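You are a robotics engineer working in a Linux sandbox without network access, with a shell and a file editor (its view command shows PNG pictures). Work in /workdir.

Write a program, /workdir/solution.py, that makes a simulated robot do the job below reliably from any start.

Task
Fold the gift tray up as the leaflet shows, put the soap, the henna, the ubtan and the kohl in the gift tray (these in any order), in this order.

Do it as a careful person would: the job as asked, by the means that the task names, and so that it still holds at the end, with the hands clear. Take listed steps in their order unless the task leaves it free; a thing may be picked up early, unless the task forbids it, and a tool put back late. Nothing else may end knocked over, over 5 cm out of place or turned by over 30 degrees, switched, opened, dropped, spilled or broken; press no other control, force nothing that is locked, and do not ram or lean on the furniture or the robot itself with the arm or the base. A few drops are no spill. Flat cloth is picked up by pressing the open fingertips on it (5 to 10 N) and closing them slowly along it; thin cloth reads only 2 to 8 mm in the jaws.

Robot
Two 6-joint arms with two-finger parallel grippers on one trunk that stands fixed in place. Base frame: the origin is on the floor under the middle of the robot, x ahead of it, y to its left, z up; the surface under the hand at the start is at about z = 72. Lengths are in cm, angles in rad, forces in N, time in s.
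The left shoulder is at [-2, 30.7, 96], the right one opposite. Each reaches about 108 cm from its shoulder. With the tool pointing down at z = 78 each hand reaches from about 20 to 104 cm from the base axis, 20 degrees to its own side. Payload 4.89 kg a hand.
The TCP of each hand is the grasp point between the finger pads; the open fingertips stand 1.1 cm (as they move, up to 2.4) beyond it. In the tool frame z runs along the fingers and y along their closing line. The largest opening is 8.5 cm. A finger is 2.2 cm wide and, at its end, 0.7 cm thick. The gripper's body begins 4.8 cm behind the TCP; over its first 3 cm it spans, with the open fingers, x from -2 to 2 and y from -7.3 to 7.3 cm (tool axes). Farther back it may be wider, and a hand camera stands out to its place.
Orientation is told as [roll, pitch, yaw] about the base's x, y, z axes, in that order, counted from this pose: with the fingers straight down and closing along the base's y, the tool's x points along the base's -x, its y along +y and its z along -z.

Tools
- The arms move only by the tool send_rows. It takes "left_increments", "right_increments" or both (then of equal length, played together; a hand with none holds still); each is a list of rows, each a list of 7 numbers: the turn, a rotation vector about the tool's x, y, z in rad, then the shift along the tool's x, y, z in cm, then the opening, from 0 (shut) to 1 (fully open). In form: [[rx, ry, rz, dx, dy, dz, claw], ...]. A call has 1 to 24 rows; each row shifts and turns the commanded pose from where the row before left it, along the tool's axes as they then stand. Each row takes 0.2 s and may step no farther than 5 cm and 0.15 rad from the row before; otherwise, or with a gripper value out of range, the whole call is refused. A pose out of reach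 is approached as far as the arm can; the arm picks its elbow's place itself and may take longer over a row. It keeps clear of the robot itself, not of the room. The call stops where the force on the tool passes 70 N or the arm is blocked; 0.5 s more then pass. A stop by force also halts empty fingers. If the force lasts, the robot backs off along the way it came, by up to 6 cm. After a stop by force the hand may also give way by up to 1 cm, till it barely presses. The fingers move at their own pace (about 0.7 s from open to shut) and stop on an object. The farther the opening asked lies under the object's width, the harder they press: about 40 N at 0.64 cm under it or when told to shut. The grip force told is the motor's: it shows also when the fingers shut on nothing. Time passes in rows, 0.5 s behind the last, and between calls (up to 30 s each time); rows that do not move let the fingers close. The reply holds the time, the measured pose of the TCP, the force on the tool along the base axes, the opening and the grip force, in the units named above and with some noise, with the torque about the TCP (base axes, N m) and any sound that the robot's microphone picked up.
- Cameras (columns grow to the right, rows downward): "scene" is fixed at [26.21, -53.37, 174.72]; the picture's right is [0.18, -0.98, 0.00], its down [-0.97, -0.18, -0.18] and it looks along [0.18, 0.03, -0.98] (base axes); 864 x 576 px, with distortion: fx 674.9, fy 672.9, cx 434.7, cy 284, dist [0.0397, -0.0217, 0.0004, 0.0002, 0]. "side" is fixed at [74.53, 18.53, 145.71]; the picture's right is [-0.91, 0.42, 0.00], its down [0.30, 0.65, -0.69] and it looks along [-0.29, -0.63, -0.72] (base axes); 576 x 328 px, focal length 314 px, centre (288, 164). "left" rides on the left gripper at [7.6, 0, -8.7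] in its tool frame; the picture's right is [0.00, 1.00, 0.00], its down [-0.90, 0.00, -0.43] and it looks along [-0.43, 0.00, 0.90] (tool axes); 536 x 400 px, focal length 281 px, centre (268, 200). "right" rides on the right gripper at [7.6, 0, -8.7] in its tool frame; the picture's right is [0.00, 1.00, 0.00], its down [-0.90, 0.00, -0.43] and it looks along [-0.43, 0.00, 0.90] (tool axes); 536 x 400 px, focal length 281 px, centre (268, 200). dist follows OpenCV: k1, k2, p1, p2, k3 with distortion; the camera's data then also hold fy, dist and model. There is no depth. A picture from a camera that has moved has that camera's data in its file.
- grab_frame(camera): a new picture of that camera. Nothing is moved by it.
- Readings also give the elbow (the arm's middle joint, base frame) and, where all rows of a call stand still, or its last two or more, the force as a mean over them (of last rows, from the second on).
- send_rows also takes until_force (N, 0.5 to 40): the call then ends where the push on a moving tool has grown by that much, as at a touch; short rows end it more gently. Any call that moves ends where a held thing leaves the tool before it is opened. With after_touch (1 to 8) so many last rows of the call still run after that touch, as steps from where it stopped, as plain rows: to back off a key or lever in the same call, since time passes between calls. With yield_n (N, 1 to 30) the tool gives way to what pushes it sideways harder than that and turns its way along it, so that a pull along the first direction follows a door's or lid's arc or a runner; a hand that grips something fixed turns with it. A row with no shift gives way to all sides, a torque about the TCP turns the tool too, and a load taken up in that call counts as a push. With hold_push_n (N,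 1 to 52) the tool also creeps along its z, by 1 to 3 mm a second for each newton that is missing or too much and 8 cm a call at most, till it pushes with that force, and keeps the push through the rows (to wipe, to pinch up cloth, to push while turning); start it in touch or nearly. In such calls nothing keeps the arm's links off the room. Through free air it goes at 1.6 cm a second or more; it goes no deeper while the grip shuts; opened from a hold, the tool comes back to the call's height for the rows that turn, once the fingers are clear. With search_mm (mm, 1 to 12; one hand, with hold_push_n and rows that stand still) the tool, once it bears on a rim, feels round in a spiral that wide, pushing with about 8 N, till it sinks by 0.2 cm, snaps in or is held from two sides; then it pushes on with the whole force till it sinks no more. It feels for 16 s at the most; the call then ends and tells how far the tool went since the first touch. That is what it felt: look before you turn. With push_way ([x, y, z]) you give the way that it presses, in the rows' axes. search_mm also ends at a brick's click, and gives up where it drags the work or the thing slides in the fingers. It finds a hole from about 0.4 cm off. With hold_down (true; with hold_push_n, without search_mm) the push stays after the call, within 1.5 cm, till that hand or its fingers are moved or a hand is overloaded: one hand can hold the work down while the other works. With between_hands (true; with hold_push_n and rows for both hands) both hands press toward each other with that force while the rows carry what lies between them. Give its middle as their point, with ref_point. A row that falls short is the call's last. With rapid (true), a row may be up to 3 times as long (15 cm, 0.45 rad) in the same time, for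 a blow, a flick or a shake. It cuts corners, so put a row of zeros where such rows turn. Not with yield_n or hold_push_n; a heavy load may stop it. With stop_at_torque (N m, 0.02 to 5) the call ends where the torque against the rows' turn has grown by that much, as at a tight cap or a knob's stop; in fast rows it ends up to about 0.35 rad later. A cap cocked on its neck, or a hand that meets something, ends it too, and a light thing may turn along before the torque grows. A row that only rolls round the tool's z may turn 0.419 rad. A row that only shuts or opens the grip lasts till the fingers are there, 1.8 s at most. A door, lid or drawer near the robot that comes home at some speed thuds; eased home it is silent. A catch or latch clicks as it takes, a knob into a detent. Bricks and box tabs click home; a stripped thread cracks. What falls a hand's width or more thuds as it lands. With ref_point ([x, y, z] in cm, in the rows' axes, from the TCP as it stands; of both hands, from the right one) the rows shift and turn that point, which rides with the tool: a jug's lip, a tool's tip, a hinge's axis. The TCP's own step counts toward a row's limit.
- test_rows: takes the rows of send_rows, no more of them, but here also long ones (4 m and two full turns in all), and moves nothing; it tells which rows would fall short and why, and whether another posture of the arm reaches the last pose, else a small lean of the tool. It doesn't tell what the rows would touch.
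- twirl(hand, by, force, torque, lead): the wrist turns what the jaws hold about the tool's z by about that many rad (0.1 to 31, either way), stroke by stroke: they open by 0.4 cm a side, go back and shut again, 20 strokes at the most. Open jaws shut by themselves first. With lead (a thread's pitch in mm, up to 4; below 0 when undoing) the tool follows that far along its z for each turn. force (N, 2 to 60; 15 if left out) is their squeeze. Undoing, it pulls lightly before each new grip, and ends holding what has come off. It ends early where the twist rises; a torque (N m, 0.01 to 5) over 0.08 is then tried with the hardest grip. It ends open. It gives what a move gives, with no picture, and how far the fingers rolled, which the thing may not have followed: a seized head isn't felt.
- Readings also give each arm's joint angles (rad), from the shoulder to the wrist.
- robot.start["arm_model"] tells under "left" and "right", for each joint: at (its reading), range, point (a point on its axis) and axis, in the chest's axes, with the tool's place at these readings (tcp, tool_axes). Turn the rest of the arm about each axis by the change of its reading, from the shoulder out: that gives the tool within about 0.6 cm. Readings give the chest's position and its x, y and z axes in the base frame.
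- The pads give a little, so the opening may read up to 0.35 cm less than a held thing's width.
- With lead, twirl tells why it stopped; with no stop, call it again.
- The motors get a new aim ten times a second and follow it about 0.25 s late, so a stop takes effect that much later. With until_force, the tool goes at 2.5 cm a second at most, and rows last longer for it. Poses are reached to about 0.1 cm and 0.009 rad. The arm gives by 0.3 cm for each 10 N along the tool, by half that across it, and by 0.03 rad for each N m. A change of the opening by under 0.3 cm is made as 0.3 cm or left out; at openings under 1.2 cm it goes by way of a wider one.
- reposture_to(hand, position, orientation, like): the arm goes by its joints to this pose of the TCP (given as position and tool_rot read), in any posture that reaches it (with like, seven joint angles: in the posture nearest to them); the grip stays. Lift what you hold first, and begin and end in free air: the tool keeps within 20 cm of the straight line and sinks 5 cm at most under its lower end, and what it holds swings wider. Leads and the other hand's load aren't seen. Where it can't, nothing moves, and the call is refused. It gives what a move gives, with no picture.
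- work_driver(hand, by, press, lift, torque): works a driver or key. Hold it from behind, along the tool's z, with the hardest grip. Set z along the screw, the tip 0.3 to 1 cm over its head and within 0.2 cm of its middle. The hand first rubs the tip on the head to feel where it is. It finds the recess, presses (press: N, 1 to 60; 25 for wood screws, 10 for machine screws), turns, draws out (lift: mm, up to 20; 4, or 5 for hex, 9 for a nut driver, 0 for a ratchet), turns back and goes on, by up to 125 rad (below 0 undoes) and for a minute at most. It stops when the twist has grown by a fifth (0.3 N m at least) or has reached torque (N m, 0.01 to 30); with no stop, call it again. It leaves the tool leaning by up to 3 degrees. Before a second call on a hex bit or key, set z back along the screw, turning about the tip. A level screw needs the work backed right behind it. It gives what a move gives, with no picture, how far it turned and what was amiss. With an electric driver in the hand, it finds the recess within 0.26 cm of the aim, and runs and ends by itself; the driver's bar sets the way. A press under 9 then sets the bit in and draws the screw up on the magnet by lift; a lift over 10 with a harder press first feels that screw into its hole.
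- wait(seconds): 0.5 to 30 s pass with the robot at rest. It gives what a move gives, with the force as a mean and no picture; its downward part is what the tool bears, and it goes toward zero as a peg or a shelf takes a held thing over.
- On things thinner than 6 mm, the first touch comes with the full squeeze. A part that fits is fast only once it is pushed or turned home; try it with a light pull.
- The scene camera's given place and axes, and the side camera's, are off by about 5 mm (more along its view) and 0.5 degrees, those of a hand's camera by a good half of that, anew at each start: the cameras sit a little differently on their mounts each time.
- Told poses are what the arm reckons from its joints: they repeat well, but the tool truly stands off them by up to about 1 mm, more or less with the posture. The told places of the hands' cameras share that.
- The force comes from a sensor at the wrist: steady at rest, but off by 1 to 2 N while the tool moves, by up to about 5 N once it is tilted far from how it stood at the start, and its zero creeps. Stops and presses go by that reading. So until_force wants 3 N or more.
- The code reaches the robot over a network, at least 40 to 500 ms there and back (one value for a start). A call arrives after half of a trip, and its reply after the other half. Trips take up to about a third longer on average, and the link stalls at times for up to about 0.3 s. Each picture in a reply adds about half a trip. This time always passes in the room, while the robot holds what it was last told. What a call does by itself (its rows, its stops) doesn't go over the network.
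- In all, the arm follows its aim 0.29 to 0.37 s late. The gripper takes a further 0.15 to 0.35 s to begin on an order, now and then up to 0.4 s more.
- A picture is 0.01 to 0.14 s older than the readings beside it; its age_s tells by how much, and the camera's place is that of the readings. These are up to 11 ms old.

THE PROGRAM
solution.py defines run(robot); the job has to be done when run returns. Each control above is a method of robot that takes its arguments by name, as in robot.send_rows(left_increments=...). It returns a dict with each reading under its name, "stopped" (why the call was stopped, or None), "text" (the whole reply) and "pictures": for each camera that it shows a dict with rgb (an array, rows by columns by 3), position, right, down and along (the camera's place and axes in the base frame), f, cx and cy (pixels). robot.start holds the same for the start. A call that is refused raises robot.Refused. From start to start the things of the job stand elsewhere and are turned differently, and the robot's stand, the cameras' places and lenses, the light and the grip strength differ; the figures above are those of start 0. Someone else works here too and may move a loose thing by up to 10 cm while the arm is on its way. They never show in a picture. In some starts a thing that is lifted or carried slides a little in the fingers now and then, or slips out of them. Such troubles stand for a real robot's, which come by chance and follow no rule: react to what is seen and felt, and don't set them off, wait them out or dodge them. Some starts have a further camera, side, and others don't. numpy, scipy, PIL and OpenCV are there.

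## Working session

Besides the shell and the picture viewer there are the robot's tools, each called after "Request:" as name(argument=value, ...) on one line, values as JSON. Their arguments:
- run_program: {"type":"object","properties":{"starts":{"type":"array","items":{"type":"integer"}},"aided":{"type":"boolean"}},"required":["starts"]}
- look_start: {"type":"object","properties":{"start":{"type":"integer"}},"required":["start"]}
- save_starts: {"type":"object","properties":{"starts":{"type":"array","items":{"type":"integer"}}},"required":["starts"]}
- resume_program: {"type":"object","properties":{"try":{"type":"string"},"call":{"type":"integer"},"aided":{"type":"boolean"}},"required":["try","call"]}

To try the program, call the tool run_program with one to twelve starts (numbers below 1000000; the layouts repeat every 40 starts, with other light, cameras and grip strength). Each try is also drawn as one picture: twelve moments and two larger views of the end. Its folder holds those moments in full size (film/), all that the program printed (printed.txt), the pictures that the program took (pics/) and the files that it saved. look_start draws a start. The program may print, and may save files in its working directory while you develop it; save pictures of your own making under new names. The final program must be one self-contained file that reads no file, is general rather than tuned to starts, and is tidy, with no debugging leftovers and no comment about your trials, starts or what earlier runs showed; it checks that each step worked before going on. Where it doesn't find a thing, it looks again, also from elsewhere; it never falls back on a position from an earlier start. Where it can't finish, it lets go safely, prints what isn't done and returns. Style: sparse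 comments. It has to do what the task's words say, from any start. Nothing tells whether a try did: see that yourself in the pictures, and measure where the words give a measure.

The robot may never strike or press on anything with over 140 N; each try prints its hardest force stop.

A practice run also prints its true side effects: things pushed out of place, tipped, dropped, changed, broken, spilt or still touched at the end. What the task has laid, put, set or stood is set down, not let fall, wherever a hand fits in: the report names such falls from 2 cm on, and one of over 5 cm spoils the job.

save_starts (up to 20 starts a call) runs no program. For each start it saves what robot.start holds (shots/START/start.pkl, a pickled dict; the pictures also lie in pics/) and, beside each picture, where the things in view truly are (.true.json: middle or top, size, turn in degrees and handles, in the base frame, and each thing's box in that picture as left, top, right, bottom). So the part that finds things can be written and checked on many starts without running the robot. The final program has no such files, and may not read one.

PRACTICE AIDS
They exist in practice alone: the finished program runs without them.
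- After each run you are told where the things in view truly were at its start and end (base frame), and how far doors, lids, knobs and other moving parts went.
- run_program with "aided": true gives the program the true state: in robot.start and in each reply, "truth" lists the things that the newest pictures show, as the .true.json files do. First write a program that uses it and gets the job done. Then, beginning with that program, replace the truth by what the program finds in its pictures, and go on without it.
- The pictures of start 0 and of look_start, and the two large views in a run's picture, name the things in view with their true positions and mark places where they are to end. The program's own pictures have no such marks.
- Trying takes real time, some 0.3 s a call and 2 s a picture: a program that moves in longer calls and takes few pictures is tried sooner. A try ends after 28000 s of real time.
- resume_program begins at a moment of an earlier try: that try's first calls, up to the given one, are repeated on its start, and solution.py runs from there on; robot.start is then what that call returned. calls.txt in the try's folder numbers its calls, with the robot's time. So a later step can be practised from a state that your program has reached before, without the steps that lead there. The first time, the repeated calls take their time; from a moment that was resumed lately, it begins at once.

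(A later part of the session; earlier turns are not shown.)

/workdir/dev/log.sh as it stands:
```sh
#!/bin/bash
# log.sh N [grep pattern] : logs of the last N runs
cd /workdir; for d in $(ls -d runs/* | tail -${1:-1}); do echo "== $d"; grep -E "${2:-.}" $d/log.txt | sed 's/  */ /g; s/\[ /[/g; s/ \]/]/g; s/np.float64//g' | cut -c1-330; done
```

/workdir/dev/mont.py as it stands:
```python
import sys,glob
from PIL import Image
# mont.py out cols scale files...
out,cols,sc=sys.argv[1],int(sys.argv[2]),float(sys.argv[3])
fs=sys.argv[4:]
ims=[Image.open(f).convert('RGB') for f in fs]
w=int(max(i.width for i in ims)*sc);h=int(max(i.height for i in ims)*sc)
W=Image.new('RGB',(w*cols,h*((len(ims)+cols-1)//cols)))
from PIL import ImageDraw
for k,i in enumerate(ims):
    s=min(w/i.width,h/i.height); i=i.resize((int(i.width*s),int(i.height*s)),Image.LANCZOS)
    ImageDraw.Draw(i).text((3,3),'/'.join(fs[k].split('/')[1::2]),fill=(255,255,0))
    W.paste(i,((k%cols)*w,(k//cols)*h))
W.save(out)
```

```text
truly, at the start (base frame, cm): gift tray middle [41.1, -45.7, 72.1], turned -85.0 degrees; soap middle [39.9, -17.2, 73.3], turned -77.0 degrees; gift tray inside top [41.5, -45.6, 72.3], turned -85.0 degrees; henna middle [54.6, -68.1, 73.1], turned -3.0 degrees; ubtan middle [61.1, -11.6, 73.5], turned 151.0 degrees; kohl middle [22.3, -76.8, 73.1], turned -5.0 degrees; gift tray front wall middle [31.3, -46.5, 72.1], turned to 0.0 degrees (shut 90.0, open 0.0); gift tray left inner wall middle [39.4, -24.8, 72.1], turned to 0.0 degrees (shut 90.0, open 0.0); gift tray back wall middle [50.8, -44.9, 72.1], turned to 0.0 degrees (shut 90.0, open 0.0); gift tray left outer wall middle [39.9, -31.7, 72.1], turned to 0.0 degrees (shut 90.0, open 0.0); gift tray left front ear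 middle [30.3, -33.0, 72.1], turned to 0.0 degrees (shut 90.0, open 0.0); gift tray left wall top middle [39.6, -28.2, 72.1], turned to 0.0 degrees (shut 90.0, open 0.0); gift tray right outer wall middle [42.2, -59.6, 72.1], turned to 0.0 degrees (shut 90.0, open 0.0); leaflet middle [67.0, -40.4, 85.3], turned -97.0 degrees; gift tray left back ear middle [49.6, -31.4, 72.1], turned to 0.0 degrees (shut 90.0, open 0.0); gift tray right front ear middle [32.5, -59.9, 72.1], turned to 0.0 degrees (shut 90.0, open 0.0)
truly, at the end (base frame, cm): gift tray middle [44.9, -9.8, 72.1], turned -86.0 degrees; soap middle [44.6, -4.8, 73.6], turned 67.0 degrees; gift tray inside top [45.3, -9.8, 72.3], turned -86.0 degrees; henna middle [45.4, -14.8, 73.4], turned 61.0 degrees; ubtan middle [41.2, -10.6, 73.8], turned 138.0 degrees; kohl middle [48.8, -9.2, 73.4], turned 75.0 degrees; gift tray back wall middle [51.6, -9.3, 75.3], turned to 89.3 degrees (shut 90.0, open 0.0); gift tray right wall top middle [45.6, -20.3, 78.4], turned to 93.4 degrees (shut 90.0, open 0.0); gift tray left wall top middle [44.2, 0.7, 78.4], turned to 92.9 degrees (shut 90.0, open 0.0); gift tray front wall middle [38.3, -10.2, 75.3], turned to 89.3 degrees (shut 90.0, open 0.0); gift tray right inner wall middle [45.6, -19.9, 75.3], turned to 86.0 degrees (shut 90.0, open 0.0); gift tray left inner wall middle [44.2, 0.3, 75.3], turned to 86.4 degrees (shut 90.0, open 0.0); gift tray right outer wall middle [45.7, -20.6, 75.3], turned to 89.6 degrees (shut 90.0, open 0.0); gift tray left outer wall middle [44.2, 1.0, 75.3], turned to 89.6 degrees (shut 90.0, open 0.0); gift tray right front ear middle [41.9, -20.5, 75.2], turned to 89.6 degrees (shut 90.0, open 0.0); gift tray left front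 ear middle [40.5, 0.5, 75.2], turned to 89.6 degrees (shut 90.0, open 0.0)
truly, parts that move: gift tray front wall turns from 90 (shut) to 0 (open) degrees: 0 at the start, 0 to 143.5 on the way, 89.3 at the end; gift tray left inner wall turns from 90 (shut) to 0 (open) degrees: 0 at the start, 0 to 109.5 on the way, 86.4 at the end; gift tray back wall turns from 90 (shut) to 0 (open) degrees: 0 at the start, 0 to 140.9 on the way, 89.3 at the end; gift tray left outer wall turns from 90 (shut) to 0 (open) degrees: 0 at the start, 0 to 90.4 on the way, 89.6 at the end; gift tray left front ear turns from 90 (shut) to 0 (open) degrees: 0 at the start, -19.8 to 142.2 on the way, 89.6 at the end; gift tray left wall top turns from 90 (shut) to 0 (open) degrees: 0 at the start, 0 to 95.5 on the way, 92.9 at the end; gift tray right outer wall turns from 90 (shut) to 0 (open) degrees: 0 at the start, 0 to 90.2 on the way, 89.6 at the end; gift tray left back ear turns from 90 (shut) to 0 (open) degrees: 0 at the start, -12.6 to 140.3 on the way, 89.6 at the end

start 130: the program ran to its end; ended at 987 s after 344 calls; force stops 0; side effects: none; picture: runs/053_start130/film.png
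truly, at the start (base frame, cm): gift tray middle [44.5, -46.3, 72.1], turned 66.0 degrees; soap middle [41.3, -16.9, 73.3], turned 89.0 degrees; gift tray inside top [44.1, -46.1, 72.3], turned 66.0 degrees; henna middle [33.3, -86.3, 73.1], turned -99.0 degrees; ubtan middle [57.3, -15.3, 73.5], turned -20.0 degrees; kohl middle [47.7, -71.9, 73.1], turned -109.0 degrees; gift tray left inner wall middle [35.9, -65.4, 72.1], turned to 0.0 degrees (shut 90.0, open 0.0); gift tray left wall top middle [37.3, -62.2, 72.1], turned to 0.0 degrees (shut 90.0, open 0.0); gift tray left outer wall middle [38.7, -59.1, 72.1], turned to 0.0 degrees (shut 90.0, open 0.0); gift tray left back ear middle [30.1, -54.6, 72.1], turned to 0.0 degrees (shut 90.0, open 0.0); gift tray right inner wall middle [53.1, -27.2, 72.1], turned to 0.0 degrees (shut 90.0, open 0.0); gift tray left front ear middle [47.8, -62.6, 72.1], turned to 0.0 degrees (shut 90.0, open 0.0); gift tray right back ear middle [41.2, -30.0, 72.1], turned to 0.0 degrees (shut 90.0, open 0.0); gift tray right wall top middle [51.7, -30.4, 72.1], turned to 0.0 degrees (shut 90.0, open 0.0); gift tray right outer wall middle [50.3, -33.5, 72.1], turned to 0.0 degrees (shut 90.0, open 0.0); gift tray right front ear middle [58.9, -38.0, 72.1], turned to 0.0 degrees (shut 90.0, open 0.0)
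truly, at the end (base frame, cm): gift tray middle [52.7, -19.1, 72.1], turned 62.0 degrees; soap middle [55.2, -14.6, 73.6], turned -146.0 degrees; gift tray inside top [52.4, -18.9, 72.3], turned 62.0 degrees; henna middle [50.6, -23.3, 73.4], turned 28.0 degrees; ubtan middle [49.2, -17.7, 73.8], turned -92.0 degrees; kohl middle [56.5, -20.6, 73.4], turned -98.0 degrees; gift tray front wall middle [58.6, -22.2, 75.3], turned to 89.4 degrees (shut 90.0, open 0.0); gift tray right wall top middle [57.7, -9.8, 78.4], turned to 93.0 degrees (shut 90.0, open 0.0); gift tray left wall top middle [47.7, -28.3, 78.4], turned to 94.0 degrees (shut 90.0, open 0.0); gift tray back wall middle [46.8, -15.9, 75.3], turned to 89.4 degrees (shut 90.0, open 0.0); gift tray right inner wall middle [57.5, -10.1, 75.3], turned to 86.4 degrees (shut 90.0, open 0.0); gift tray left inner wall middle [47.9, -28.0, 75.3], turned to 85.4 degrees (shut 90.0, open 0.0); gift tray right outer wall middle [57.9, -9.5, 75.3], turned to 89.6 degrees (shut 90.0, open 0.0); gift tray left outer wall middle [47.6, -28.6, 75.3], turned to 89.6 degrees (shut 90.0, open 0.0); gift tray right back ear middle [54.5, -8.1, 75.2], turned to 89.6 degrees (shut 90.0, open 0.0); gift tray left back ear middle [44.5, -26.5, 75.2], turned to 89.6 degrees (shut 90.0, open 0.0)
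truly, parts that move: gift tray left inner wall turns from 90 (shut) to 0 (open) degrees: 0 at the start, 0 to 106.3 on the way, 85.4 at the end; gift tray left wall top turns from 90 (shut) to 0 (open) degrees: 0 at the start, 0 to 99.3 on the way, 94 at the end; gift tray left outer wall turns from 90 (shut) to 0 (open) degrees: 0 at the start, 0 to 90.3 on the way, 89.6 at the end; gift tray left back ear turns from 90 (shut) to 0 (open) degrees: 0 at the start, -20.6 to 143.5 on the way, 89.6 at the end; gift tray right inner wall turns from 90 (shut) to 0 (open) degrees: 0 at the start, 0 to 109.6 on the way, 86.4 at the end; gift tray left front ear turns from 90 (shut) to 0 (open) degrees: 0 at the start, -14.7 to 142.7 on the way, 89.6 at the end; gift tray right back ear turns from 90 (shut) to 0 (open) degrees: 0 at the start, -20.6 to 144.5 on the way, 89.6 at the end; gift tray right wall top turns from 90 (shut) to 0 (open) degrees: 0 at the start, 0 to 94.3 on the way, 93 at the end

start 132: the program ran to its end; ended at 2722 s after 1285 calls; force stops 1, the hardest at 75 N; side effects: none; picture: runs/053_start132/film.png
truly, at the start (base frame, cm): gift tray middle [39.2, -50.2, 72.1], turned 65.0 degrees; soap middle [45.5, -12.7, 73.3], turned -60.0 degrees; gift tray inside top [38.8, -50.1, 72.3], turned 65.0 degrees; henna middle [49.7, -77.1, 73.1], turned 42.0 degrees; ubtan middle [58.0, -26.3, 73.5], turned -154.0 degrees; kohl middle [28.1, -79.4, 73.1], turned -81.0 degrees; gift tray left inner wall middle [30.4, -69.2, 72.1], turned to 0.0 degrees (shut 90.0, open 0.0); gift tray left wall top middle [31.9, -66.1, 72.1], turned to 0.0 degrees (shut 90.0, open 0.0); gift tray left back ear middle [24.8, -58.4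, 72.1], turned to 0.0 degrees (shut 90.0, open 0.0); gift tray left outer wall middle [33.3, -62.9, 72.1], turned to 0.0 degrees (shut 90.0, open 0.0); gift tray right inner wall middle [48.0, -31.3, 72.1], turned to 0.0 degrees (shut 90.0, open 0.0)
truly, at the end (base frame, cm): gift tray middle [53.5, -16.2, 72.1], turned 69.0 degrees; soap middle [55.3, -11.6, 73.6], turned 42.0 degrees; gift tray inside top [53.1, -16.0, 72.3], turned 69.0 degrees; henna middle [51.9, -20.7, 73.4], turned -145.0 degrees; ubtan middle [66.0, -82.6, 73.5], turned -107.0 degrees; kohl middle [57.4, -17.3, 73.4], turned -10.0 degrees; gift tray front wall middle [59.7, -18.6, 75.3], turned to 89.3 degrees (shut 90.0, open 0.0); gift tray right wall top middle [57.3, -6.4, 78.4], turned to 93.7 degrees (shut 90.0, open 0.0); gift tray left wall top middle [49.6, -26.0, 78.5], turned to 90.2 degrees (shut 90.0, open 0.0); gift tray back wall middle [47.2, -13.7, 75.3], turned to 89.4 degrees (shut 90.0, open 0.0); gift tray right inner wall middle [57.2, -6.7, 75.3], turned to 85.7 degrees (shut 90.0, open 0.0); gift tray left inner wall middle [49.8, -25.6, 75.3], turned to 89.2 degrees (shut 90.0, open 0.0); gift tray right outer wall middle [57.4, -6.1, 75.3], turned to 89.6 degrees (shut 90.0, open 0.0); gift tray left outer wall middle [49.5, -26.3, 75.3], turned to 89.6 degrees (shut 90.0, open 0.0); gift tray right back ear middle [53.9, -5.0, 75.2], turned to 89.6 degrees (shut 90.0, open 0.0); gift tray left back ear middle [46.2, -24.6, 75.2], turned to 89.6 degrees (shut 90.0, open 0.0)
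truly, parts that move: gift tray left inner wall turns from 90 (shut) to 0 (open) degrees: 0 at the start, 0 to 112 on the way, 89.2 at the end; gift tray left wall top turns from 90 (shut) to 0 (open) degrees: 0 at the start, 0 to 90.9 on the way, 90.2 at the end; gift tray left back ear turns from 90 (shut) to 0 (open) degrees: 0 at the start, -21.1 to 143.7 on the way, 89.6 at the end; gift tray left outer wall turns from 90 (shut) to 0 (open) degrees: 0 at the start, 0 to 90.9 on the way, 89.6 at the end; gift tray right inner wall turns from 90 (shut) to 0 (open) degrees: 0 at the start, 0 to 108.4 on the way, 85.7 at the end; gift tray front wall turns from 90 (shut) to 0 (open) degrees: 0 at the start, 0 to 141.2 on the way, 89.3 at the end; gift tray back wall turns from 90 (shut) to 0 (open) degrees: 0 at the start, 0 to 144 on the way, 89.4 at the end; gift tray right outer wall turns from 90 (shut) to 0 (open) degrees: 0 at the start, 0 to 90.4 on the way, 89.6 at the end

start 134: the program ran to its end; ended at 755 s after 275 calls; force stops 0; side effects: none; picture: runs/053_start134/film.png
truly, at the start (base frame, cm): gift tray middle [54.1, -7.4, 72.1], turned -31.0 degrees; soap middle [46.5, 28.2, 73.3], turned 17.0 degrees; gift tray inside top [54.3, -7.0, 72.3], turned -31.0 degrees; henna middle [88.0, -24.8, 73.1], turned -87.0 degrees; ubtan middle [35.3, 22.7, 73.5], turned 168.0 degrees; kohl middle [79.7, -30.6, 73.1], turned -107.0 degrees; leaflet middle [76.6, 9.7, 85.3], turned -54.0 degrees; gift tray left back ear middle [47.4, 7.8, 72.1], turned to 0.0 degrees (shut 90.0, open 0.0); gift tray front wall middle [49.1, -15.8, 72.1], turned to 0.0 degrees (shut 90.0, open 0.0); gift tray right front ear middle [60.8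, -22.6, 72.1], turned to 0.0 degrees (shut 90.0, open 0.0); gift tray back wall middle [59.1, 1.1, 72.1], turned to 0.0 degrees (shut 90.0, open 0.0); gift tray right outer wall middle [66.2, -14.5, 72.1], turned to 0.0 degrees (shut 90.0, open 0.0); gift tray right wall top middle [69.2, -16.3, 72.1], turned to 0.0 degrees (shut 90.0, open 0.0); gift tray left front ear middle [37.6, -8.8, 72.1], turned to 0.0 degrees (shut 90.0, open 0.0); gift tray left outer wall middle [42.1, -0.3, 72.1], turned to 0.0 degrees (shut 90.0, open 0.0); gift tray left wall top middle [39.1, 1.5, 72.1], turned to 0.0 degrees (shut 90.0, open 0.0)
truly, at the end (base frame, cm): gift tray middle [53.9, -7.3, 72.1], turned -31.0 degrees; soap middle [49.6, -4.7, 73.6], turned 122.0 degrees; gift tray inside top [54.1, -7.0, 72.3], turned -31.0 degrees; henna middle [58.2, -9.7, 73.4], turned 116.0 degrees; ubtan middle [52.4, -10.8, 73.8], turned 180.0 degrees; kohl middle [55.7, -3.7, 73.4], turned -48.0 degrees; gift tray back wall middle [57.3, -1.6, 75.3], turned to 89.4 degrees (shut 90.0, open 0.0); gift tray right wall top middle [63.0, -12.7, 78.5], turned to 86.1 degrees (shut 90.0, open 0.0); gift tray left wall top middle [44.8, -2.0, 78.4], turned to 92.9 degrees (shut 90.0, open 0.0); gift tray front wall middle [50.5, -13.1, 75.3], turned to 89.4 degrees (shut 90.0, open 0.0); gift tray right inner wall middle [62.6, -12.5, 75.4], turned to 93.3 degrees (shut 90.0, open 0.0); gift tray left inner wall middle [45.2, -2.2, 75.3], turned to 86.5 degrees (shut 90.0, open 0.0); gift tray right outer wall middle [63.2, -12.9, 75.3], turned to 89.6 degrees (shut 90.0, open 0.0); gift tray left outer wall middle [44.6, -1.8, 75.3], turned to 89.6 degrees (shut 90.0, open 0.0); gift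 tray right front ear middle [61.1, -15.9, 75.2], turned to 89.6 degrees (shut 90.0, open 0.0); gift tray left front ear middle [43.0, -5.2, 75.2], turned to 89.6 degrees (shut 90.0, open 0.0)
truly, parts that move: gift tray left back ear turns from 90 (shut) to 0 (open) degrees: 0 at the start, -17.5 to 141 on the way, 89.6 at the end; gift tray front wall turns from 90 (shut) to 0 (open) degrees: 0 at the start, 0 to 141.1 on the way, 89.4 at the end; gift tray right front ear turns from 90 (shut) to 0 (open) degrees: 0 at the start, -13 to 142.4 on the way, 89.6 at the end; gift tray back wall turns from 90 (shut) to 0 (open) degrees: 0 at the start, 0 to 142.7 on the way, 89.4 at the end; gift tray right outer wall turns from 90 (shut) to 0 (open) degrees: 0 at the start, 0 to 90.6 on the way, 89.6 at the end; gift tray right wall top turns from 90 (shut) to 0 (open) degrees: 0 at the start, 0 to 86.2 on the way, 86.1 at the end; gift tray left front ear turns from 90 (shut) to 0 (open) degrees: 0 at the start, -13 to 142.7 on the way, 89.6 at the end; gift tray left outer wall turns from 90 (shut) to 0 (open) degrees: 0 at the start, 0 to 90.4 on the way, 89.6 at the end

start 136: the program ran to its end; ended at 823 s after 329 calls; force stops 0; side effects: none; picture: runs/053_start136/film.png
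truly, at the start (base frame, cm): gift tray middle [61.9, -48.0, 72.1], turned -67.0 degrees; soap middle [46.9, -4.6, 73.3], turned 66.0 degrees; gift tray inside top [62.3, -47.8, 72.3], turned -67.0 degrees; henna middle [78.7, -79.9, 73.1], turned -178.0 degrees; ubtan middle [61.3, -1.4, 73.5], turned -171.0 degrees; kohl middle [92.1, -53.2, 73.1], turned 25.0 degrees; gift tray right front ear middle [58.4, -64.2, 72.1], turned to 0.0 degrees (shut 90.0, open 0.0); gift tray front wall middle [52.9, -51.9, 72.1], turned to 0.0 degrees (shut 90.0, open 0.0); gift tray right outer wall middle [67.5, -60.8, 72.1], turned to 0.0 degrees (shut 90.0, open 0.0); gift tray right wall top middle [68.8, -64.0, 72.1], turned to 0.0 degrees (shut 90.0, open 0.0); gift tray right inner wall middle [70.2, -67.2, 72.1], turned to 0.0 degrees (shut 90.0, open 0.0); gift tray left front ear middle [47.7, -39.4, 72.1], turned to 0.0 degrees (shut 90.0, open 0.0); gift tray right back ear middle [76.1, -56.5, 72.1], turned to 0.0 degrees (shut 90.0, open 0.0); gift tray back wall middle [70.9, -44.1, 72.1], turned to 0.0 degrees (shut 90.0, open 0.0); gift tray left outer wall middle [56.4, -35.1, 72.1], turned to 0.0 degrees (shut 90.0, open 0.0); gift tray left inner wall middle [53.6, -28.8, 72.1], turned to 0.0 degrees (shut 90.0, open 0.0)
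truly, at the end (base frame, cm): gift tray middle [55.7, -20.6, 72.1], turned -58.0 degrees; soap middle [53.0, -16.4, 73.6], turned 95.0 degrees; gift tray inside top [56.0, -20.4, 72.3], turned -58.0 degrees; henna middle [58.4, -24.6, 73.4], turned -91.0 degrees; ubtan middle [52.9, -23.0, 73.8], turned -129.0 degrees; kohl middle [58.8, -18.2, 73.4], turned 65.0 degrees; gift tray back wall middle [61.3, -17.1, 75.3], turned to 89.4 degrees (shut 90.0, open 0.0); gift tray left wall top middle [50.1, -11.7, 78.4], turned to 92.7 degrees (shut 90.0, open 0.0); gift tray right wall top middle [61.2, -29.6, 78.4], turned to 93.7 degrees (shut 90.0, open 0.0); gift tray front wall middle [50.0, -24.2, 75.3], turned to 89.4 degrees (shut 90.0, open 0.0); gift tray left inner wall middle [50.3, -12.0, 75.3], turned to 86.6 degrees (shut 90.0, open 0.0); gift tray right inner wall middle [61.0, -29.3, 75.3], turned to 85.7 degrees (shut 90.0, open 0.0); gift tray left outer wall middle [49.9, -11.4, 75.3], turned to 89.6 degrees (shut 90.0, open 0.0); gift tray right outer wall middle [61.4, -29.9, 75.3], turned to 89.6 degrees (shut 90.0, open 0.0); gift tray left front ear middle [47.0, -13.6, 75.2], turned to 89.6 degrees (shut 90.0, open 0.0); gift tray right front ear middle [58.1, -31.5, 75.2], turned to 89.6 degrees (shut 90.0, open 0.0)
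truly, parts that move: gift tray right front ear turns from 90 (shut) to 0 (open) degrees: 0 at the start, -18.7 to 144.8 on the way, 89.6 at the end; gift tray front wall turns from 90 (shut) to 0 (open) degrees: 0 at the start, 0 to 143.1 on the way, 89.4 at the end; gift tray right outer wall turns from 90 (shut) to 0 (open) degrees: 0 at the start, 0 to 90.4 on the way, 89.6 at the end; gift tray right wall top turns from 90 (shut) to 0 (open) degrees: 0 at the start, 0 to 95.2 on the way, 93.7 at the end; gift tray right inner wall turns from 90 (shut) to 0 (open) degrees: 0 at the start, 0 to 108.8 on the way, 85.7 at the end; gift tray left front ear turns from 90 (shut) to 0 (open) degrees: 0 at the start, -18.7 to 144 on the way, 89.6 at the end; gift tray right back ear turns from 90 (shut) to 0 (open) degrees: 0 at the start, -12.4 to 139.8 on the way, 89.6 at the end; gift tray back wall turns from 90 (shut) to 0 (open) degrees: 0 at the start, 0 to 140.8 on the way, 89.4 at the end

start 140: the program ran to its end; ended at 793 s after 327 calls; force stops 0; side effects: none; picture: runs/053_start140/film.png
truly, at the start (base frame, cm): gift tray middle [49.2, -39.0, 72.1], turned -105.0 degrees; soap middle [41.4, -3.0, 73.3], turned 9.0 degrees; gift tray inside top [49.6, -39.1, 72.3], turned -105.0 degrees; henna middle [50.3, -78.0, 73.1], turned -154.0 degrees; ubtan middle [63.4, -7.6, 73.5], turned 106.0 degrees; kohl middle [41.7, -81.5, 73.1], turned 108.0 degrees; gift tray left inner wall middle [54.7, -18.8, 72.1], turned to 0.0 degrees (shut 90.0, open 0.0); gift tray left wall top middle [53.8, -22.1, 72.1], turned to 0.0 degrees (shut 90.0, open 0.0); gift tray left front ear middle [43.4, -23.5, 72.1], turned to 0.0 degrees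 (shut 90.0, open 0.0); gift tray left outer wall middle [52.9, -25.5, 72.1], turned to 0.0 degrees (shut 90.0, open 0.0); gift tray left back ear middle [62.1, -28.5, 72.1], turned to 0.0 degrees (shut 90.0, open 0.0); gift tray right inner wall middle [43.8, -59.2, 72.1], turned to 0.0 degrees (shut 90.0, open 0.0); gift tray front wall middle [39.7, -36.5, 72.1], turned to 0.0 degrees (shut 90.0, open 0.0); gift tray right front ear middle [36.4, -49.5, 72.1], turned to 0.0 degrees (shut 90.0, open 0.0)
truly, at the end (base frame, cm): gift tray middle [50.2, -14.7, 72.1], turned -91.0 degrees; soap middle [50.4, -9.7, 73.6], turned 62.0 degrees; gift tray inside top [50.6, -14.7, 72.3], turned -91.0 degrees; henna middle [50.4, -19.6, 73.4], turned -124.0 degrees; ubtan middle [46.5, -15.2, 73.8], turned 77.0 degrees; kohl middle [54.3, -14.5, 73.4], turned -146.0 degrees; gift tray back wall middle [56.9, -14.9, 75.3], turned to 89.3 degrees (shut 90.0, open 0.0); gift tray right wall top middle [50.0, -25.3, 78.4], turned to 93.4 degrees (shut 90.0, open 0.0); gift tray left wall top middle [50.5, -4.2, 78.4], turned to 92.8 degrees (shut 90.0, open 0.0); gift tray front wall middle [43.5, -14.6, 75.3], turned to 89.3 degrees (shut 90.0, open 0.0); gift tray right inner wall middle [50.0, -24.9, 75.3], turned to 86.0 degrees (shut 90.0, open 0.0); gift tray left inner wall middle [50.5, -4.6, 75.3], turned to 86.5 degrees (shut 90.0, open 0.0); gift tray right outer wall middle [50.0, -25.6, 75.3], turned to 89.6 degrees (shut 90.0, open 0.0); gift tray left outer wall middle [50.5, -3.9, 75.3], turned to 89.6 degrees (shut 90.0, open 0.0); gift tray right front ear middle [46.3, -25.2, 75.2], turned to 89.6 degrees (shut 90.0, open 0.0); gift tray left front ear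 middle [46.8, -4.1, 75.2], turned to 89.6 degrees (shut 90.0, open 0.0)
truly, parts that move: gift tray left inner wall turns from 90 (shut) to 0 (open) degrees: 0 at the start, 0 to 108.9 on the way, 86.5 at the end; gift tray left wall top turns from 90 (shut) to 0 (open) degrees: 0 at the start, 0 to 99.8 on the way, 92.8 at the end; gift tray left front ear turns from 90 (shut) to 0 (open) degrees: 0 at the start, -14.5 to 141.7 on the way, 89.6 at the end; gift tray left outer wall turns from 90 (shut) to 0 (open) degrees: 0 at the start, 0 to 90.4 on the way, 89.6 at the end; gift tray left back ear turns from 90 (shut) to 0 (open) degrees: 0 at the start, -10.9 to 139.7 on the way, 89.6 at the end; gift tray right inner wall turns from 90 (shut) to 0 (open) degrees: 0 at the start, 0 to 111.8 on the way, 86 at the end; gift tray front wall turns from 90 (shut) to 0 (open) degrees: 0 at the start, 0 to 141.8 on the way, 89.3 at the end; gift tray right front ear turns from 90 (shut) to 0 (open) degrees: 0 at the start, -14.5 to 144.2 on the way, 89.6 at the end

start 145: the program ran to its end; ended at 914 s after 358 calls; force stops 1, the hardest at 70 N; side effects: none; picture: runs/053_start145/film.png
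truly, at the start (base frame, cm): gift tray middle [44.6, -49.5, 72.1], turned -94.0 degrees; soap middle [34.7, -24.4, 73.3], turned -178.0 degrees; gift tray inside top [45.0, -49.5, 72.3], turned -94.0 degrees; henna middle [31.5, -81.1, 73.1], turned 92.0 degrees; ubtan middle [45.5, -5.9, 73.5], turned -66.0 degrees; kohl middle [48.1, -79.3, 73.1], turned 3.0 degrees; gift tray front wall middle [34.8, -48.8, 72.1], turned to 0.0 degrees (shut 90.0, open 0.0); gift tray right front ear middle [34.0, -62.3, 72.1], turned to 0.0 degrees (shut 90.0, open 0.0); gift tray left front ear middle [36.0, -35.4, 72.1], turned to 0.0 degrees (shut 90.0, open 0.0); gift tray right outer wall middle [43.6, -63.5, 72.1], turned to 0.0 degrees (shut 90.0, open 0.0); gift tray left outer wall middle [45.6, -35.5, 72.1], turned to 0.0 degrees (shut 90.0, open 0.0); gift tray back wall middle [54.4, -50.2, 72.1], turned to 0.0 degrees (shut 90.0, open 0.0); gift tray right wall top middle [43.4, -66.9, 72.1], turned to 0.0 degrees (shut 90.0, open 0.0); gift tray left wall top middle [45.9, -32.1, 72.1], turned to 0.0 degrees (shut 90.0, open 0.0); gift tray right inner wall middle [43.1, -70.4, 72.1], turned to 0.0 degrees (shut 90.0, open 0.0); gift tray right back ear middle [53.3, -63.6, 72.1], turned to 0.0 degrees (shut 90.0, open 0.0)
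truly, at the end (base frame, cm): gift tray middle [52.3, -19.8, 72.1], turned -95.0 degrees; soap middle [52.8, -14.7, 73.6], turned -122.0 degrees; gift tray inside top [52.7, -19.9, 72.3], turned -95.0 degrees; henna middle [52.1, -24.4, 73.4], turned -128.0 degrees; ubtan middle [48.6, -20.0, 73.8], turned -96.0 degrees; kohl middle [56.3, -19.9, 73.4], turned 65.0 degrees; gift tray back wall middle [59.0, -20.5, 75.3], turned to 89.3 degrees (shut 90.0, open 0.0); gift tray left wall top middle [53.3, -9.4, 78.4], turned to 92.8 degrees (shut 90.0, open 0.0); gift tray right wall top middle [51.3, -30.3, 78.4], turned to 93.7 degrees (shut 90.0, open 0.0); gift tray front wall middle [45.6, -19.2, 75.3], turned to 89.3 degrees (shut 90.0, open 0.0); gift tray left inner wall middle [53.2, -9.7, 75.3], turned to 86.5 degrees (shut 90.0, open 0.0); gift tray right inner wall middle [51.4, -29.9, 75.3], turned to 85.7 degrees (shut 90.0, open 0.0); gift tray left outer wall middle [53.3, -9.0, 75.3], turned to 89.6 degrees (shut 90.0, open 0.0); gift tray right outer wall middle [51.3, -30.7, 75.3], turned to 89.6 degrees (shut 90.0, open 0.0); gift tray left front ear middle [49.6, -9.0, 75.2], turned to 89.6 degrees (shut 90.0, open 0.0); gift tray right front ear middle [47.7, -30.0, 75.2], turned to 89.6 degrees (shut 90.0, open 0.0)
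truly, parts that move: gift tray front wall turns from 90 (shut) to 0 (open) degrees: 0 at the start, 0 to 142.8 on the way, 89.3 at the end; gift tray right front ear turns from 90 (shut) to 0 (open) degrees: 0 at the start, -17.8 to 143.9 on the way, 89.6 at the end; gift tray left front ear turns from 90 (shut) to 0 (open) degrees: 0 at the start, -17.8 to 143.7 on the way, 89.6 at the end; gift tray right outer wall turns from 90 (shut) to 0 (open) degrees: 0 at the start, 0 to 91.2 on the way, 89.6 at the end; gift tray left outer wall turns from 90 (shut) to 0 (open) degrees: 0 at the start, 0 to 90.4 on the way, 89.6 at the end; gift tray back wall turns from 90 (shut) to 0 (open) degrees: 0 at the start, 0 to 141.3 on the way, 89.3 at the end; gift tray right wall top turns from 90 (shut) to 0 (open) degrees: 0 at the start, 0 to 94.9 on the way, 93.7 at the end; gift tray left wall top turns from 90 (shut) to 0 (open) degrees: 0 at the start, 0 to 99.3 on the way, 92.8 at the end

start 149: the program ran to its end; ended at 813 s after 321 calls; force stops 0; side effects: none; picture: runs/053_start149/film.png
truly, at the start (base frame, cm): gift tray middle [63.9, -19.1, 72.1], turned 95.0 degrees; soap middle [44.2, 8.4, 73.3], turned -179.0 degrees; gift tray inside top [63.5, -19.1, 72.3], turned 95.0 degrees; henna middle [74.3, -46.0, 73.1], turned 71.0 degrees; ubtan middle [42.9, 21.8, 73.5], turned 17.0 degrees; kohl middle [96.2, -44.1, 73.1], turned -21.0 degrees; gift tray right inner wall middle [62.1, 1.8, 72.1], turned to 0.0 degrees (shut 90.0, open 0.0); gift tray right wall top middle [62.4, -1.7, 72.1], turned to 0.0 degrees (shut 90.0, open 0.0); gift tray left inner wall middle [65.7, -39.9, 72.1], turned to 0.0 degrees (shut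 90.0, open 0.0); gift tray left back ear middle [55.4, -33.3, 72.1], turned to 0.0 degrees (shut 90.0, open 0.0); gift tray right outer wall middle [62.7, -5.1, 72.1], turned to 0.0 degrees (shut 90.0, open 0.0); gift tray left wall top middle [65.4, -36.5, 72.1], turned to 0.0 degrees (shut 90.0, open 0.0); gift tray right front ear middle [72.4, -4.8, 72.1], turned to 0.0 degrees (shut 90.0, open 0.0); gift tray left outer wall middle [65.1, -33.0, 72.1], turned to 0.0 degrees (shut 90.0, open 0.0); gift tray right back ear middle [53.1, -6.5, 72.1], turned to 0.0 degrees (shut 90.0, open 0.0); leaflet middle [93.4, -4.7, 85.3], turned -56.0 degrees
truly, at the end (base frame, cm): gift tray middle [62.9, -15.9, 72.1], turned 89.0 degrees; soap middle [63.0, -11.0, 73.6], turned -117.0 degrees; gift tray inside top [62.5, -15.9, 72.3], turned 89.0 degrees; henna middle [62.8, -21.0, 73.4], turned 56.0 degrees; ubtan middle [59.0, -16.6, 73.8], turned 7.0 degrees; kohl middle [66.9, -15.8, 73.4], turned -7.0 degrees; gift tray front wall middle [69.5, -16.0, 75.3], turned to 89.3 degrees (shut 90.0, open 0.0); gift tray left wall top middle [62.7, -26.5, 78.4], turned to 93.9 degrees (shut 90.0, open 0.0); gift tray right wall top middle [63.0, -5.4, 78.4], turned to 92.7 degrees (shut 90.0, open 0.0); gift tray back wall middle [56.2, -15.9, 75.3], turned to 89.4 degrees (shut 90.0, open 0.0); gift tray left inner wall middle [62.7, -26.1, 75.3], turned to 85.4 degrees (shut 90.0, open 0.0); gift tray right inner wall middle [63.0, -5.8, 75.3], turned to 86.7 degrees (shut 90.0, open 0.0); gift tray left outer wall middle [62.7, -26.8, 75.3], turned to 89.6 degrees (shut 90.0, open 0.0); gift tray right outer wall middle [63.0, -5.1, 75.3], turned to 89.6 degrees (shut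 90.0, open 0.0); gift tray left back ear middle [59.1, -26.4, 75.2], turned to 89.6 degrees (shut 90.0, open 0.0); gift tray right back ear middle [59.3, -5.4, 75.2], turned to 89.6 degrees (shut 90.0, open 0.0)
truly, parts that move: gift tray right inner wall turns from 90 (shut) to 0 (open) degrees: 0 at the start, 0 to 112.2 on the way, 86.7 at the end; gift tray right wall top turns from 90 (shut) to 0 (open) degrees: 0 at the start, 0 to 94 on the way, 92.7 at the end; gift tray left inner wall turns from 90 (shut) to 0 (open) degrees: 0 at the start, 0 to 108.6 on the way, 85.4 at the end; gift tray left back ear turns from 90 (shut) to 0 (open) degrees: 0 at the start, -18.1 to 143.6 on the way, 89.6 at the end; gift tray right outer wall turns from 90 (shut) to 0 (open) degrees: 0 at the start, 0 to 90.4 on the way, 89.6 at the end; gift tray left wall top turns from 90 (shut) to 0 (open) degrees: 0 at the start, 0 to 99.5 on the way, 93.9 at the end; gift tray right front ear turns from 90 (shut) to 0 (open) degrees: 0 at the start, -12 to 142.5 on the way, 89.6 at the end; gift tray left outer wall turns from 90 (shut) to 0 (open) degrees: 0 at the start, 0 to 90.4 on the way, 89.6 at the end

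start 125: the program ran to its end; ended at 865 s after 364 calls; force stops 0; side effects: none; picture: runs/053_start125/film.png
truly, at the start (base frame, cm): gift tray middle [53.2, -48.0, 72.1], turned -65.0 degrees; soap middle [55.6, -18.6, 73.3], turned 147.0 degrees; gift tray inside top [53.5, -47.9, 72.3], turned -65.0 degrees; henna middle [60.5, -84.2, 73.1], turned 126.0 degrees; ubtan middle [51.0, -3.5, 73.5], turned -175.0 degrees; kohl middle [52.1, -90.8, 73.1], turned -64.0 degrees; gift tray left inner wall middle [44.3, -29.1, 72.1], turned to 0.0 degrees (shut 90.0, open 0.0); gift tray left back ear middle [56.2, -31.7, 72.1], turned to 0.0 degrees (shut 90.0, open 0.0); gift tray right front ear middle [50.1, -64.3, 72.1], turned to 0.0 degrees (shut 90.0, open 0.0); gift tray left wall top middle [45.8, -32.2, 72.1], turned to 0.0 degrees (shut 90.0, open 0.0); gift tray left outer wall middle [47.3, -35.3, 72.1], turned to 0.0 degrees (shut 90.0, open 0.0)
truly, at the end (base frame, cm): gift tray middle [50.1, -23.7, 72.1], turned -64.0 degrees; soap middle [48.0, -19.0, 73.6], turned -91.0 degrees; gift tray inside top [50.5, -23.6, 72.3], turned -64.0 degrees; henna middle [52.5, -28.0, 73.4], turned -97.0 degrees; ubtan middle [47.1, -25.8, 73.8], turned 170.0 degrees; kohl middle [53.6, -21.7, 73.4], turned 43.0 degrees; gift tray back wall middle [56.1, -20.8, 75.3], turned to 89.3 degrees (shut 90.0, open 0.0); gift tray left wall top middle [45.5, -14.3, 78.4], turned to 92.7 degrees (shut 90.0, open 0.0); gift tray right wall top middle [54.8, -33.2, 78.4], turned to 94.8 degrees (shut 90.0, open 0.0); gift tray front wall middle [44.1, -26.7, 75.3], turned to 89.4 degrees (shut 90.0, open 0.0); gift tray left inner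 wall middle [45.6, -14.6, 75.3], turned to 86.7 degrees (shut 90.0, open 0.0); gift tray right inner wall middle [54.6, -32.8, 75.3], turned to 84.6 degrees (shut 90.0, open 0.0); gift tray left outer wall middle [45.3, -14.0, 75.3], turned to 89.6 degrees (shut 90.0, open 0.0); gift tray right outer wall middle [54.9, -33.5, 75.3], turned to 89.6 degrees (shut 90.0, open 0.0); gift tray left front ear middle [42.2, -15.9, 75.2], turned to 89.6 degrees (shut 90.0, open 0.0); gift tray right front ear middle [51.4, -34.8, 75.2], turned to 89.6 degrees (shut 90.0, open 0.0)
truly, parts that move: gift tray left inner wall turns from 90 (shut) to 0 (open) degrees: 0 at the start, 0 to 112.4 on the way, 86.7 at the end; gift tray left back ear turns from 90 (shut) to 0 (open) degrees: 0 at the start, -16.1 to 140.5 on the way, 89.6 at the end; gift tray right front ear turns from 90 (shut) to 0 (open) degrees: 0 at the start, -17.9 to 145 on the way, 89.6 at the end; gift tray left wall top turns from 90 (shut) to 0 (open) degrees: 0 at the start, 0 to 93.9 on the way, 92.7 at the end; gift tray left outer wall turns from 90 (shut) to 0 (open) degrees: 0 at the start, 0 to 90.4 on the way, 89.6 at the end; gift tray back wall turns from 90 (shut) to 0 (open) degrees: 0 at the start, 0 to 142.1 on the way, 89.3 at the end; gift tray front wall turns from 90 (shut) to 0 (open) degrees: 0 at the start, 0 to 142.8 on the way, 89.4 at the end; gift tray right outer wall turns from 90 (shut) to 0 (open) degrees: 0 at the start, 0 to 90.3 on the way, 89.6 at the end
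```

```bash
cd /workdir && dev/log.sh 12 "STOPPED|Trouble|Not done|MOVED|GONE|Traceback|Error|set False|end .* False" | cut -c1-220 | awk '{c[$0]++} /^==/{n=0} {n++; if(n<22) print}'; for s in 122 132 145; do echo $s; grep -n "70 N\|passed\|force on the tool [a-bd-z]" runs/053_start$s/moves.txt | cut -c1-220 | head -3; done
```

```text
== runs/053_start120
[242 635s] MOVED ubtan [-0.7 6.3 -22.5]
[330 848s] STOPPED in pick ['pick1255', 'move932'] stopped in row 5 (left hand): the held thing left the tool; the commanded pose is now the measured one
== runs/053_start121
== runs/053_start122
[312 838s] STOPPED in pick ['pick1255', 'move932'] stopped in row 5 (left hand): the held thing left the tool; the commanded pose is now the measured one
== runs/053_start124
[66 147s] STOPPED in take_station ['take_station1181', 'put_by1281', 'travel995', 'move932'] stopped in row 5 (left hand): the held thing left the tool; the commanded pose is now the measured one
== runs/053_start125
[126 313s] STOPPED in track ['track1102'] the tray is not where it was
[261 667s] STOPPED in put_in ['put_in1573', 'travel995', 'move932'] stopped in row 15 (right hand): the held thing left the tool; the commanded pose is now the measured one
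[279 700s] STOPPED in pick ['pick1255', 'move932'] stopped in row 5 (right hand): the held thing left the tool; the commanded pose is now the measured one
== runs/053_start130
[9 11s] MOVED soap [1.3 2.3 1.]
[9 11s] MOVED ubtan [1.2 2.6 41.9]
[9 11s] MOVED henna [1.8 2.1 1.6]
[9 11s] MOVED kohl [1.4 2.4 48.6]
[9 11s] GONE henna
[13 11s] MOVED soap [-1.3 -2.3 -1.]
[13 11s] MOVED ubtan [-1.1 -2.5 9.]
[13 11s] MOVED kohl [-1.6 -2.4 -3.6]
[13 11s] MOVED henna [-1.8 -2.3 -1.8]
[13 11s] MOVED soap [1.2 2.3 1.]
[13 11s] MOVED ubtan [1.2 2.7 19.5]
[13 11s] MOVED kohl [1.6 2.3 77.2]
[13 11s] MOVED henna [1.8 2.3 2.5]
[13 11s] GONE henna
== runs/053_start132
[378 963s] STOPPED in pick ['pick1260'] the ubtan could not be gripped
[459 1126s] STOPPED in pick ['pick1260'] the ubtan could not be gripped
[538 1278s] STOPPED in pick ['pick1260'] the ubtan could not be gripped
[618 1430s] STOPPED in pick ['pick1260'] the ubtan could not be gripped
[699 1582s] STOPPED in pick ['pick1260'] the ubtan could not be gripped
[778 1738s] STOPPED in pick ['pick1260'] the ubtan could not be gripped
[780 1740s] Trouble: the ubtan did not go into the tray
[798 1781s] STOPPED in pick ['pick1255', 'move932'] stopped in row 4 (left hand): the held thing left the tool; the commanded pose is now the measured one
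[890 1960s] STOPPED in pick ['pick1260'] the ubtan could not be gripped
[966 2107s] STOPPED in pick ['pick1260'] the ubtan could not be gripped
[1042 2251s] STOPPED in pick ['pick1260'] the ubtan could not be gripped
[1118 2395s] STOPPED in pick ['pick1260'] the ubtan could not be gripped
[1194 2547s] STOPPED in pick ['pick1260'] the ubtan could not be gripped
[1270 2693s] STOPPED in pick ['pick1260'] the ubtan could not be gripped
[1272 2696s] Trouble: the ubtan did not go into the tray
[1285 2722s] Not done: putting the ubtan in the tray
== runs/053_start134
== runs/053_start136
[267 702s] STOPPED in pick ['pick1255', 'move932'] stopped in row 5 (right hand): the held thing left the tool; the commanded pose is now the measured one
== runs/053_start140
== runs/053_start145
== runs/053_start149
122
183:243 close_end 1493 l tip [-10.42   0.07   2.67] F [-3.1 -1.6  3.8] w 0.95 5.9 oF [ 1. -1.  2.] stopped in row 14 (right hand): the force on the tool passed
132
189:251 close_end 1493 l tip [-9.85  0.13  2.63] F [-2.4 -0.4  3.8] w 1.96 22.6 oF [ 2. -2.  5.] stopped in row 9 (right hand): the force on the tool passed 
145
191:254 close_end 1493 l tip [-10.13   0.04   2.89] F [-1.4 -0.9  3. ] w 1.24 15.1 oF [ 0. -1.  5.] stopped in row 14 (right hand): the force on the tool passed
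```

```bash
cd /workdir && grep -v "measure\|prise" runs/053_start132/log.txt | cut -c1-200 | head -50; awk '$1>=295 && $1<=345' runs/053_start132/moves.txt | cut -c1-200
```

```text
[12 10s] station ('walls', 'left') ([-0.6, -12.7, -23.4], [-32.0, -4.0, -20.0]) ease 0.91 goods ushk
[20 49s] picked ubtan right 4.76 17.8
[27 69s] set True [ 18.   37.9 -21.6] 0
[36 90s] picked soap left 4.79 18.7
[42 105s] set True [-46.3 -32.4 -66.6] 0
[50 126s]   track moved 2.2 err [-0.1, -0.0, 0.3]
[50 126s] slid to [-12.7, -9.3, -22.2] gain 1.4
[58 151s]   track moved 2.5 err [0.1, 0.2, -0.1]
[58 151s] slid to [-24.7, -5.8, -21.6] gain 1.4
[65 167s]   track moved 1.2 err [0.1, 0.2, 0.7]
[65 167s] slid to [-30.9, -4.2, -20.7] gain 1.4
[67 169s] camera left [[0.13, -0.32, -0.36, -0.12, -0.05, -0.47], [0.12, -0.29, -0.36, -0.05, -0.07, -0.42], [0.15, -0.31, -0.36, -0.01, -0.14, -0.39]]
[89 237s]   track moved 0.2 err [0.2, 0.3, 0.3]
[89 237s]   track moved 0.0 err [0.2, 0.3, 0.3]
[96 250s]   track moved 0.1 err [0.0, 0.3, -0.0]
[106 280s]   track moved 0.1 err [-0.1, 0.3, -0.0]
[121 331s]   track moved 0.1 err [0.0, 0.3, 0.3]
[121 331s]   track moved 0.0 err [0.0, 0.3, 0.3]
[127 340s] station ('end', 'left') stay ease 1.00 goods hkus
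[142 384s]   track moved 0.1 err [-0.2, 0.3, -0.3]
[149 411s]   track moved 0.1 err [-0.2, 0.3, -0.6]
[149 411s]   track moved 0.0 err [-0.2, 0.3, -0.6]
[155 419s] station ('end', 'right') ([-30.9, -4.5, -21.2], [-36.0, 1.0, -20.0]) ease 0.91 goods hkus
[162 438s]   track moved 0.8 err [-0.1, 0.3, 0.2]
[162 438s] slid to [-35.3, 0.5, -20.3] gain 1.4
[165 446s] camera right [[0.09, 0.21, -0.42, -0.0, 0.0, -0.0], [0.1, 0.18, -0.43, 0.01, 0.06, 0.03], [0.08, 0.2, -0.43, 0.13, 0.18, 0.01], [0.1, 0.19, -0.4, -0.03, 0.09, 0.07], [0.08, 0.2, -0.42, 0.01
[165 446s]   track moved 0.4 err [-0.3, 0.0, 0.9]
[172 463s]   track moved 0.1 err [-0.4, -0.0, 0.9]
[179 489s]   track moved 0.1 err [-0.3, -0.1, 0.9]
[179 489s]   track moved 0.0 err [-0.3, -0.1, 0.9]
[209 594s] SOUND heard: click, click
[219 612s] end right True (90, 90, 90) bw=88 fw=88 lbe=90 liw=89 low=90 lwt=90 rbe=84 rfe=82
[225 623s] station ('end', 'left') stay ease 1.00 goods hkus
[256 722s] SOUND heard: click, click
[267 741s] end left True (90, 90, 90) bw=89 fw=89 lbe=90 liw=89 low=90 lwt=90 rfe=90 riw=86 row=90 rwt=94
[273 750s] station ('pack', 'right') stay ease 1.00 goods hkus
[276 760s] packed r {}
[284 776s] picked kohl right 3.93 18.7
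[286 781s] close False [-0.2  0.1  0. ] was off [0.0, 0.0, -0.4]
[290 794s] set True [ -0.3   4.1 -90. ] 0.3
[292 795s] packed r {'k': [0.0, 0.4]}
[300 812s] picked henna right 5.0 18.9
[303 821s] close False [-0.1 -0.1  0. ] was off [0.0, 0.0, -0.4]
[307 833s] set True [  4.8   0.1 -33.5] 0.3
[309 836s] packed r {'h': [0.1, 0.0], 'k': [-0.0, 0.0]}
[378 963s] STOPPED in pick ['pick1260'] the ubtan could not be gripped
[386 977s] station ('pack', 'right') stay ease 1.00 goods su
[389 988s] packed r {'h': [0.1, -0.0], 'k': [0.0, 0.2]}
[459 1126s] STOPPED in pick ['pick1260'] the ubtan could not be gripped
[467 1141s] station ('pack', 'right') stay ease 1.00 goods su
295 pick 1247 r tip [58.2  18.51  4.54] F [ 0.2 -0.3  0.3] w 8.52 0.1 oF [-0.  1.  0.] 
297 pick 1249 r tip [58.15 18.55  4.48] F [-0.3 -1.1  0.8] w 7.04 0.1 oF [-0.  0.  0.] 
298 pick 1250 r tip [58.17 18.57  0.72] F [ 0.2 -0.7  0.8] w 7.04 0.1 oF [-0.  0.  0.] 
299 set_opening 955 r tip [58.16 18.57  0.23] F [ 0.1 -0.5  0.6] w 5.0 18.9 oF [-0.  1.  0.] 
300 pick 1255 r tip [58.14 18.56  9.23] F [ 0.1 -0.4 -0.3] w 5.0 18.9 oF [-0.  0.  0.] 
301 travel 995 r tip [17.46 12.24 15.67] F [-0.  -0.4  0.4] w 5.0 18.9 oF [ 0.  1. -0.] 
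302 travel 995 r tip [3.82 0.12 9.3 ] F [ 0.2 -0.5  0.5] w 5.0 18.8 oF [ 0. -0.  0.] 
304 set_down 1267 r tip [4.82 0.12 1.85] F [ 0.3 -0.1  0.6] w 5.0 19.2 oF [-0.  0.  0.] 
305 set_down 1268 r tip [4.86 0.09 0.57] F [-0.1 -0.6  0.8] w 5.0 19.1 oF [-0. -1.  0.] 
306 set_opening 955 r tip [4.86 0.09 0.69] F [-0.6 -0.7  1.2] w 5.59 0.1 oF [-0. -0.  1.] 
307 set_down 1274 r tip [4.89 0.04 9.01] F [-0.4 -0.5  0.6] w 5.59 0.1 oF [-0. -0.  0.] 
308 travel 995 r tip [-0.01  2.55 19.02] F [ 0.4 -0.9  0.6] w 8.48 0.0 oF [-0.  0.  1.] 
310 travel 995 r tip [55.85 36.34 29.54] F [ 0.  -1.2  1. ] w 8.48 0.0 oF [-0.  0.  1.] 
311 travel 995 r tip [55.73 35.78 11.67] F [ 0.4 -0.4  1.2] w 8.48 0.1 oF [0. 0. 0.] 
313 pick 1259 r tip [55.72 35.78 11.69] F [ 0.3 -0.4  1.2] w 8.48 0.2 oF [0. 0. 1.] 
314 travel 995 r tip [57.01 35.85 11.49] F [ 0.2 -0.5  0.9] w 8.48 0.0 oF [-0.  0.  1.] 
316 pick 1247 r tip [57.01 35.86  4.56] F [ 0.  -0.9  0.8] w 8.48 0.1 oF [1. 0. 0.] 
318 pick 1259 r tip [57.01 35.84 11.36] F [-0.2 -1.1  0.1] w 8.48 0.0 oF [0. 0. 0.] 
321 travel 995 r tip [57.39  5.91 32.02] F [ 0.1 -0.4  1.1] w 8.48 0.0 oF [ 0. -0.  0.] 
322 travel 995 r tip [57.4   5.91 32.01] F [ 0.2 -0.6  0.9] w 8.48 0.0 oF [0. 0. 0.] 
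323 travel 995 l tip [ -0.63 -13.38  31.72] F [-0.7  0.1  0.3] w 8.52 0.1 oF [-0. -0.  0.] 
325 travel 995 l tip [-48.47 -25.25  32.34] F [0.7 0.1 0.7] w 8.52 0.1 oF [-0. -0.  1.] 
326 travel 995 r tip [70.05 11.81 32.08] F [-0.  -1.1  0.4] w 8.48 0.1 oF [1. 1. 1.] 
328 travel 995 l tip [-48.63 -24.96  32.05] F [0.1 0.4 0.4] w 8.52 0.1 oF [-0. -1.  1.] 
329 travel 995 r tip [56.92 36.38 11.42] F [ 0.1 -0.9  0.9] w 8.48 0.1 oF [1. 0. 0.] 
331 pick 1247 r tip [57.05 35.77  4.48] F [-0.7 -0.4  1.4] w 8.48 0.0 oF [0. 0. 0.] 
333 pick 1259 r tip [56.97 35.77 11.37] F [ 0.  -0.9  0.9] w 8.48 0.1 oF [0. 0. 0.] 
336 travel 995 r tip [58.62 10.25 29.04] F [-0.  -0.2  0.9] w 8.48 0.0 oF [0. 0. 0.] 
337 travel 995 r tip [57.45  5.87 32.02] F [-0.7 -0.1  0.5] w 8.48 0.1 oF [ 1. -0.  0.] 
338 travel 995 l tip [ -0.52 -13.41  31.62] F [-0.3  1.   0.5] w 8.52 0.2 oF [ 0. -1.  0.] 
340 travel 995 l tip [-48.5  -25.18  32.39] F [0.6 0.9 0.7] w 8.52 0.0 oF [ 0. -1.  1.] 
341 travel 995 r tip [70.03 11.84 32.01] F [-0.4 -0.5  1. ] w 8.48 0.2 oF [1. 1. 0.] 
343 travel 995 l tip [-48.56 -24.84  31.96] F [0.3 0.8 0.3] w 8.52 0.1 oF [-0. -0.  1.] 
344 travel 995 r tip [56.76 36.27 11.4 ] F [ 0.1 -0.3  1.1] w 8.48 0.0 oF [-1.  1.  1.] 
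```

```bash
cd /workdir && ls runs/053_start132/pics | grep png | sed -n 75,100p | tr '\n' ' '; cat dev/k1.py | head -30
```

```text
1118_right.png 1120_right.png 1122_scene.png 1123_side.png 1127_left.png 1130_right.png 1132_right.png 1134_right.png 1136_scene.png 1137_side.png 113_left.png 1141_left.png 1144_right.png 1146_right.png 1148_right.png 1150_scene.png 1151_side.png 1155_left.png 1158_right.png 1160_right.png 1162_right.png 1169_left.png 1170_scene.png 1171_side.png 1174_right.png 1177_right.png import sys,json,glob; sys.path.insert(0,'/workdir/dev')
from v1 import *
np.set_printoptions(precision=2)
def pic(f):
    p=json.load(open(f[:-4]+'.json')); p['rgb']=cv2.imread(f)[...,::-1]; return p
if __name__=='__main__':
  ims=[]
  for f,pts in (('17/pics/131_left',[(230,130),(380,130),(470,200),(200,30)]),('11/pics/171_left',[(260,130),(30,130),(400,300),(200,30)]),('5/pics/251_left',[(230,140),(380,130),(470,200),(200,220)]),('0/pics/380_left',[(160,150),(270,185),(470,200),(400,100)])):
    v=View(pic(f'runs/044_start{f}.png'),[(vec(0,0,0),vec(0,0,1),1)])
    print(f)
    for x,y in pts: s=np.s_[y-4:y+4,x-4:x+4]; r,g,b=np.log(v.rgb[s].mean((0,1))+12); print('  ',v.rgb[s].mean((0,1)).round(),'abs',vec(r-b,g-(r+b)/2,r-g,g-b),'rel',vec(v.warm[s].mean(),v.green[s].mean(),v.light[s].mean()))
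    ims.append(np.dstack([v.table*255,0*v.card,v.card*255]).astype(np.uint8)[::2,::2])
  cv2.imwrite('/tmp/f.png',np.hstack(ims))
```

```bash
cd /workdir && F=$(ls runs/053_start132/pics/ | grep png | sort -n | awk -F_ '$1>=370 && $1<=420 && /right/' | head -6); echo $F; python dev/mont.py /tmp/m.png 3 1 $(for f in $F; do echo runs/053_start132/pics/$f; done)
```

```text
372_right.png 375_right.png 377_right.png 387_right.png 390_right.png 392_right.png
```

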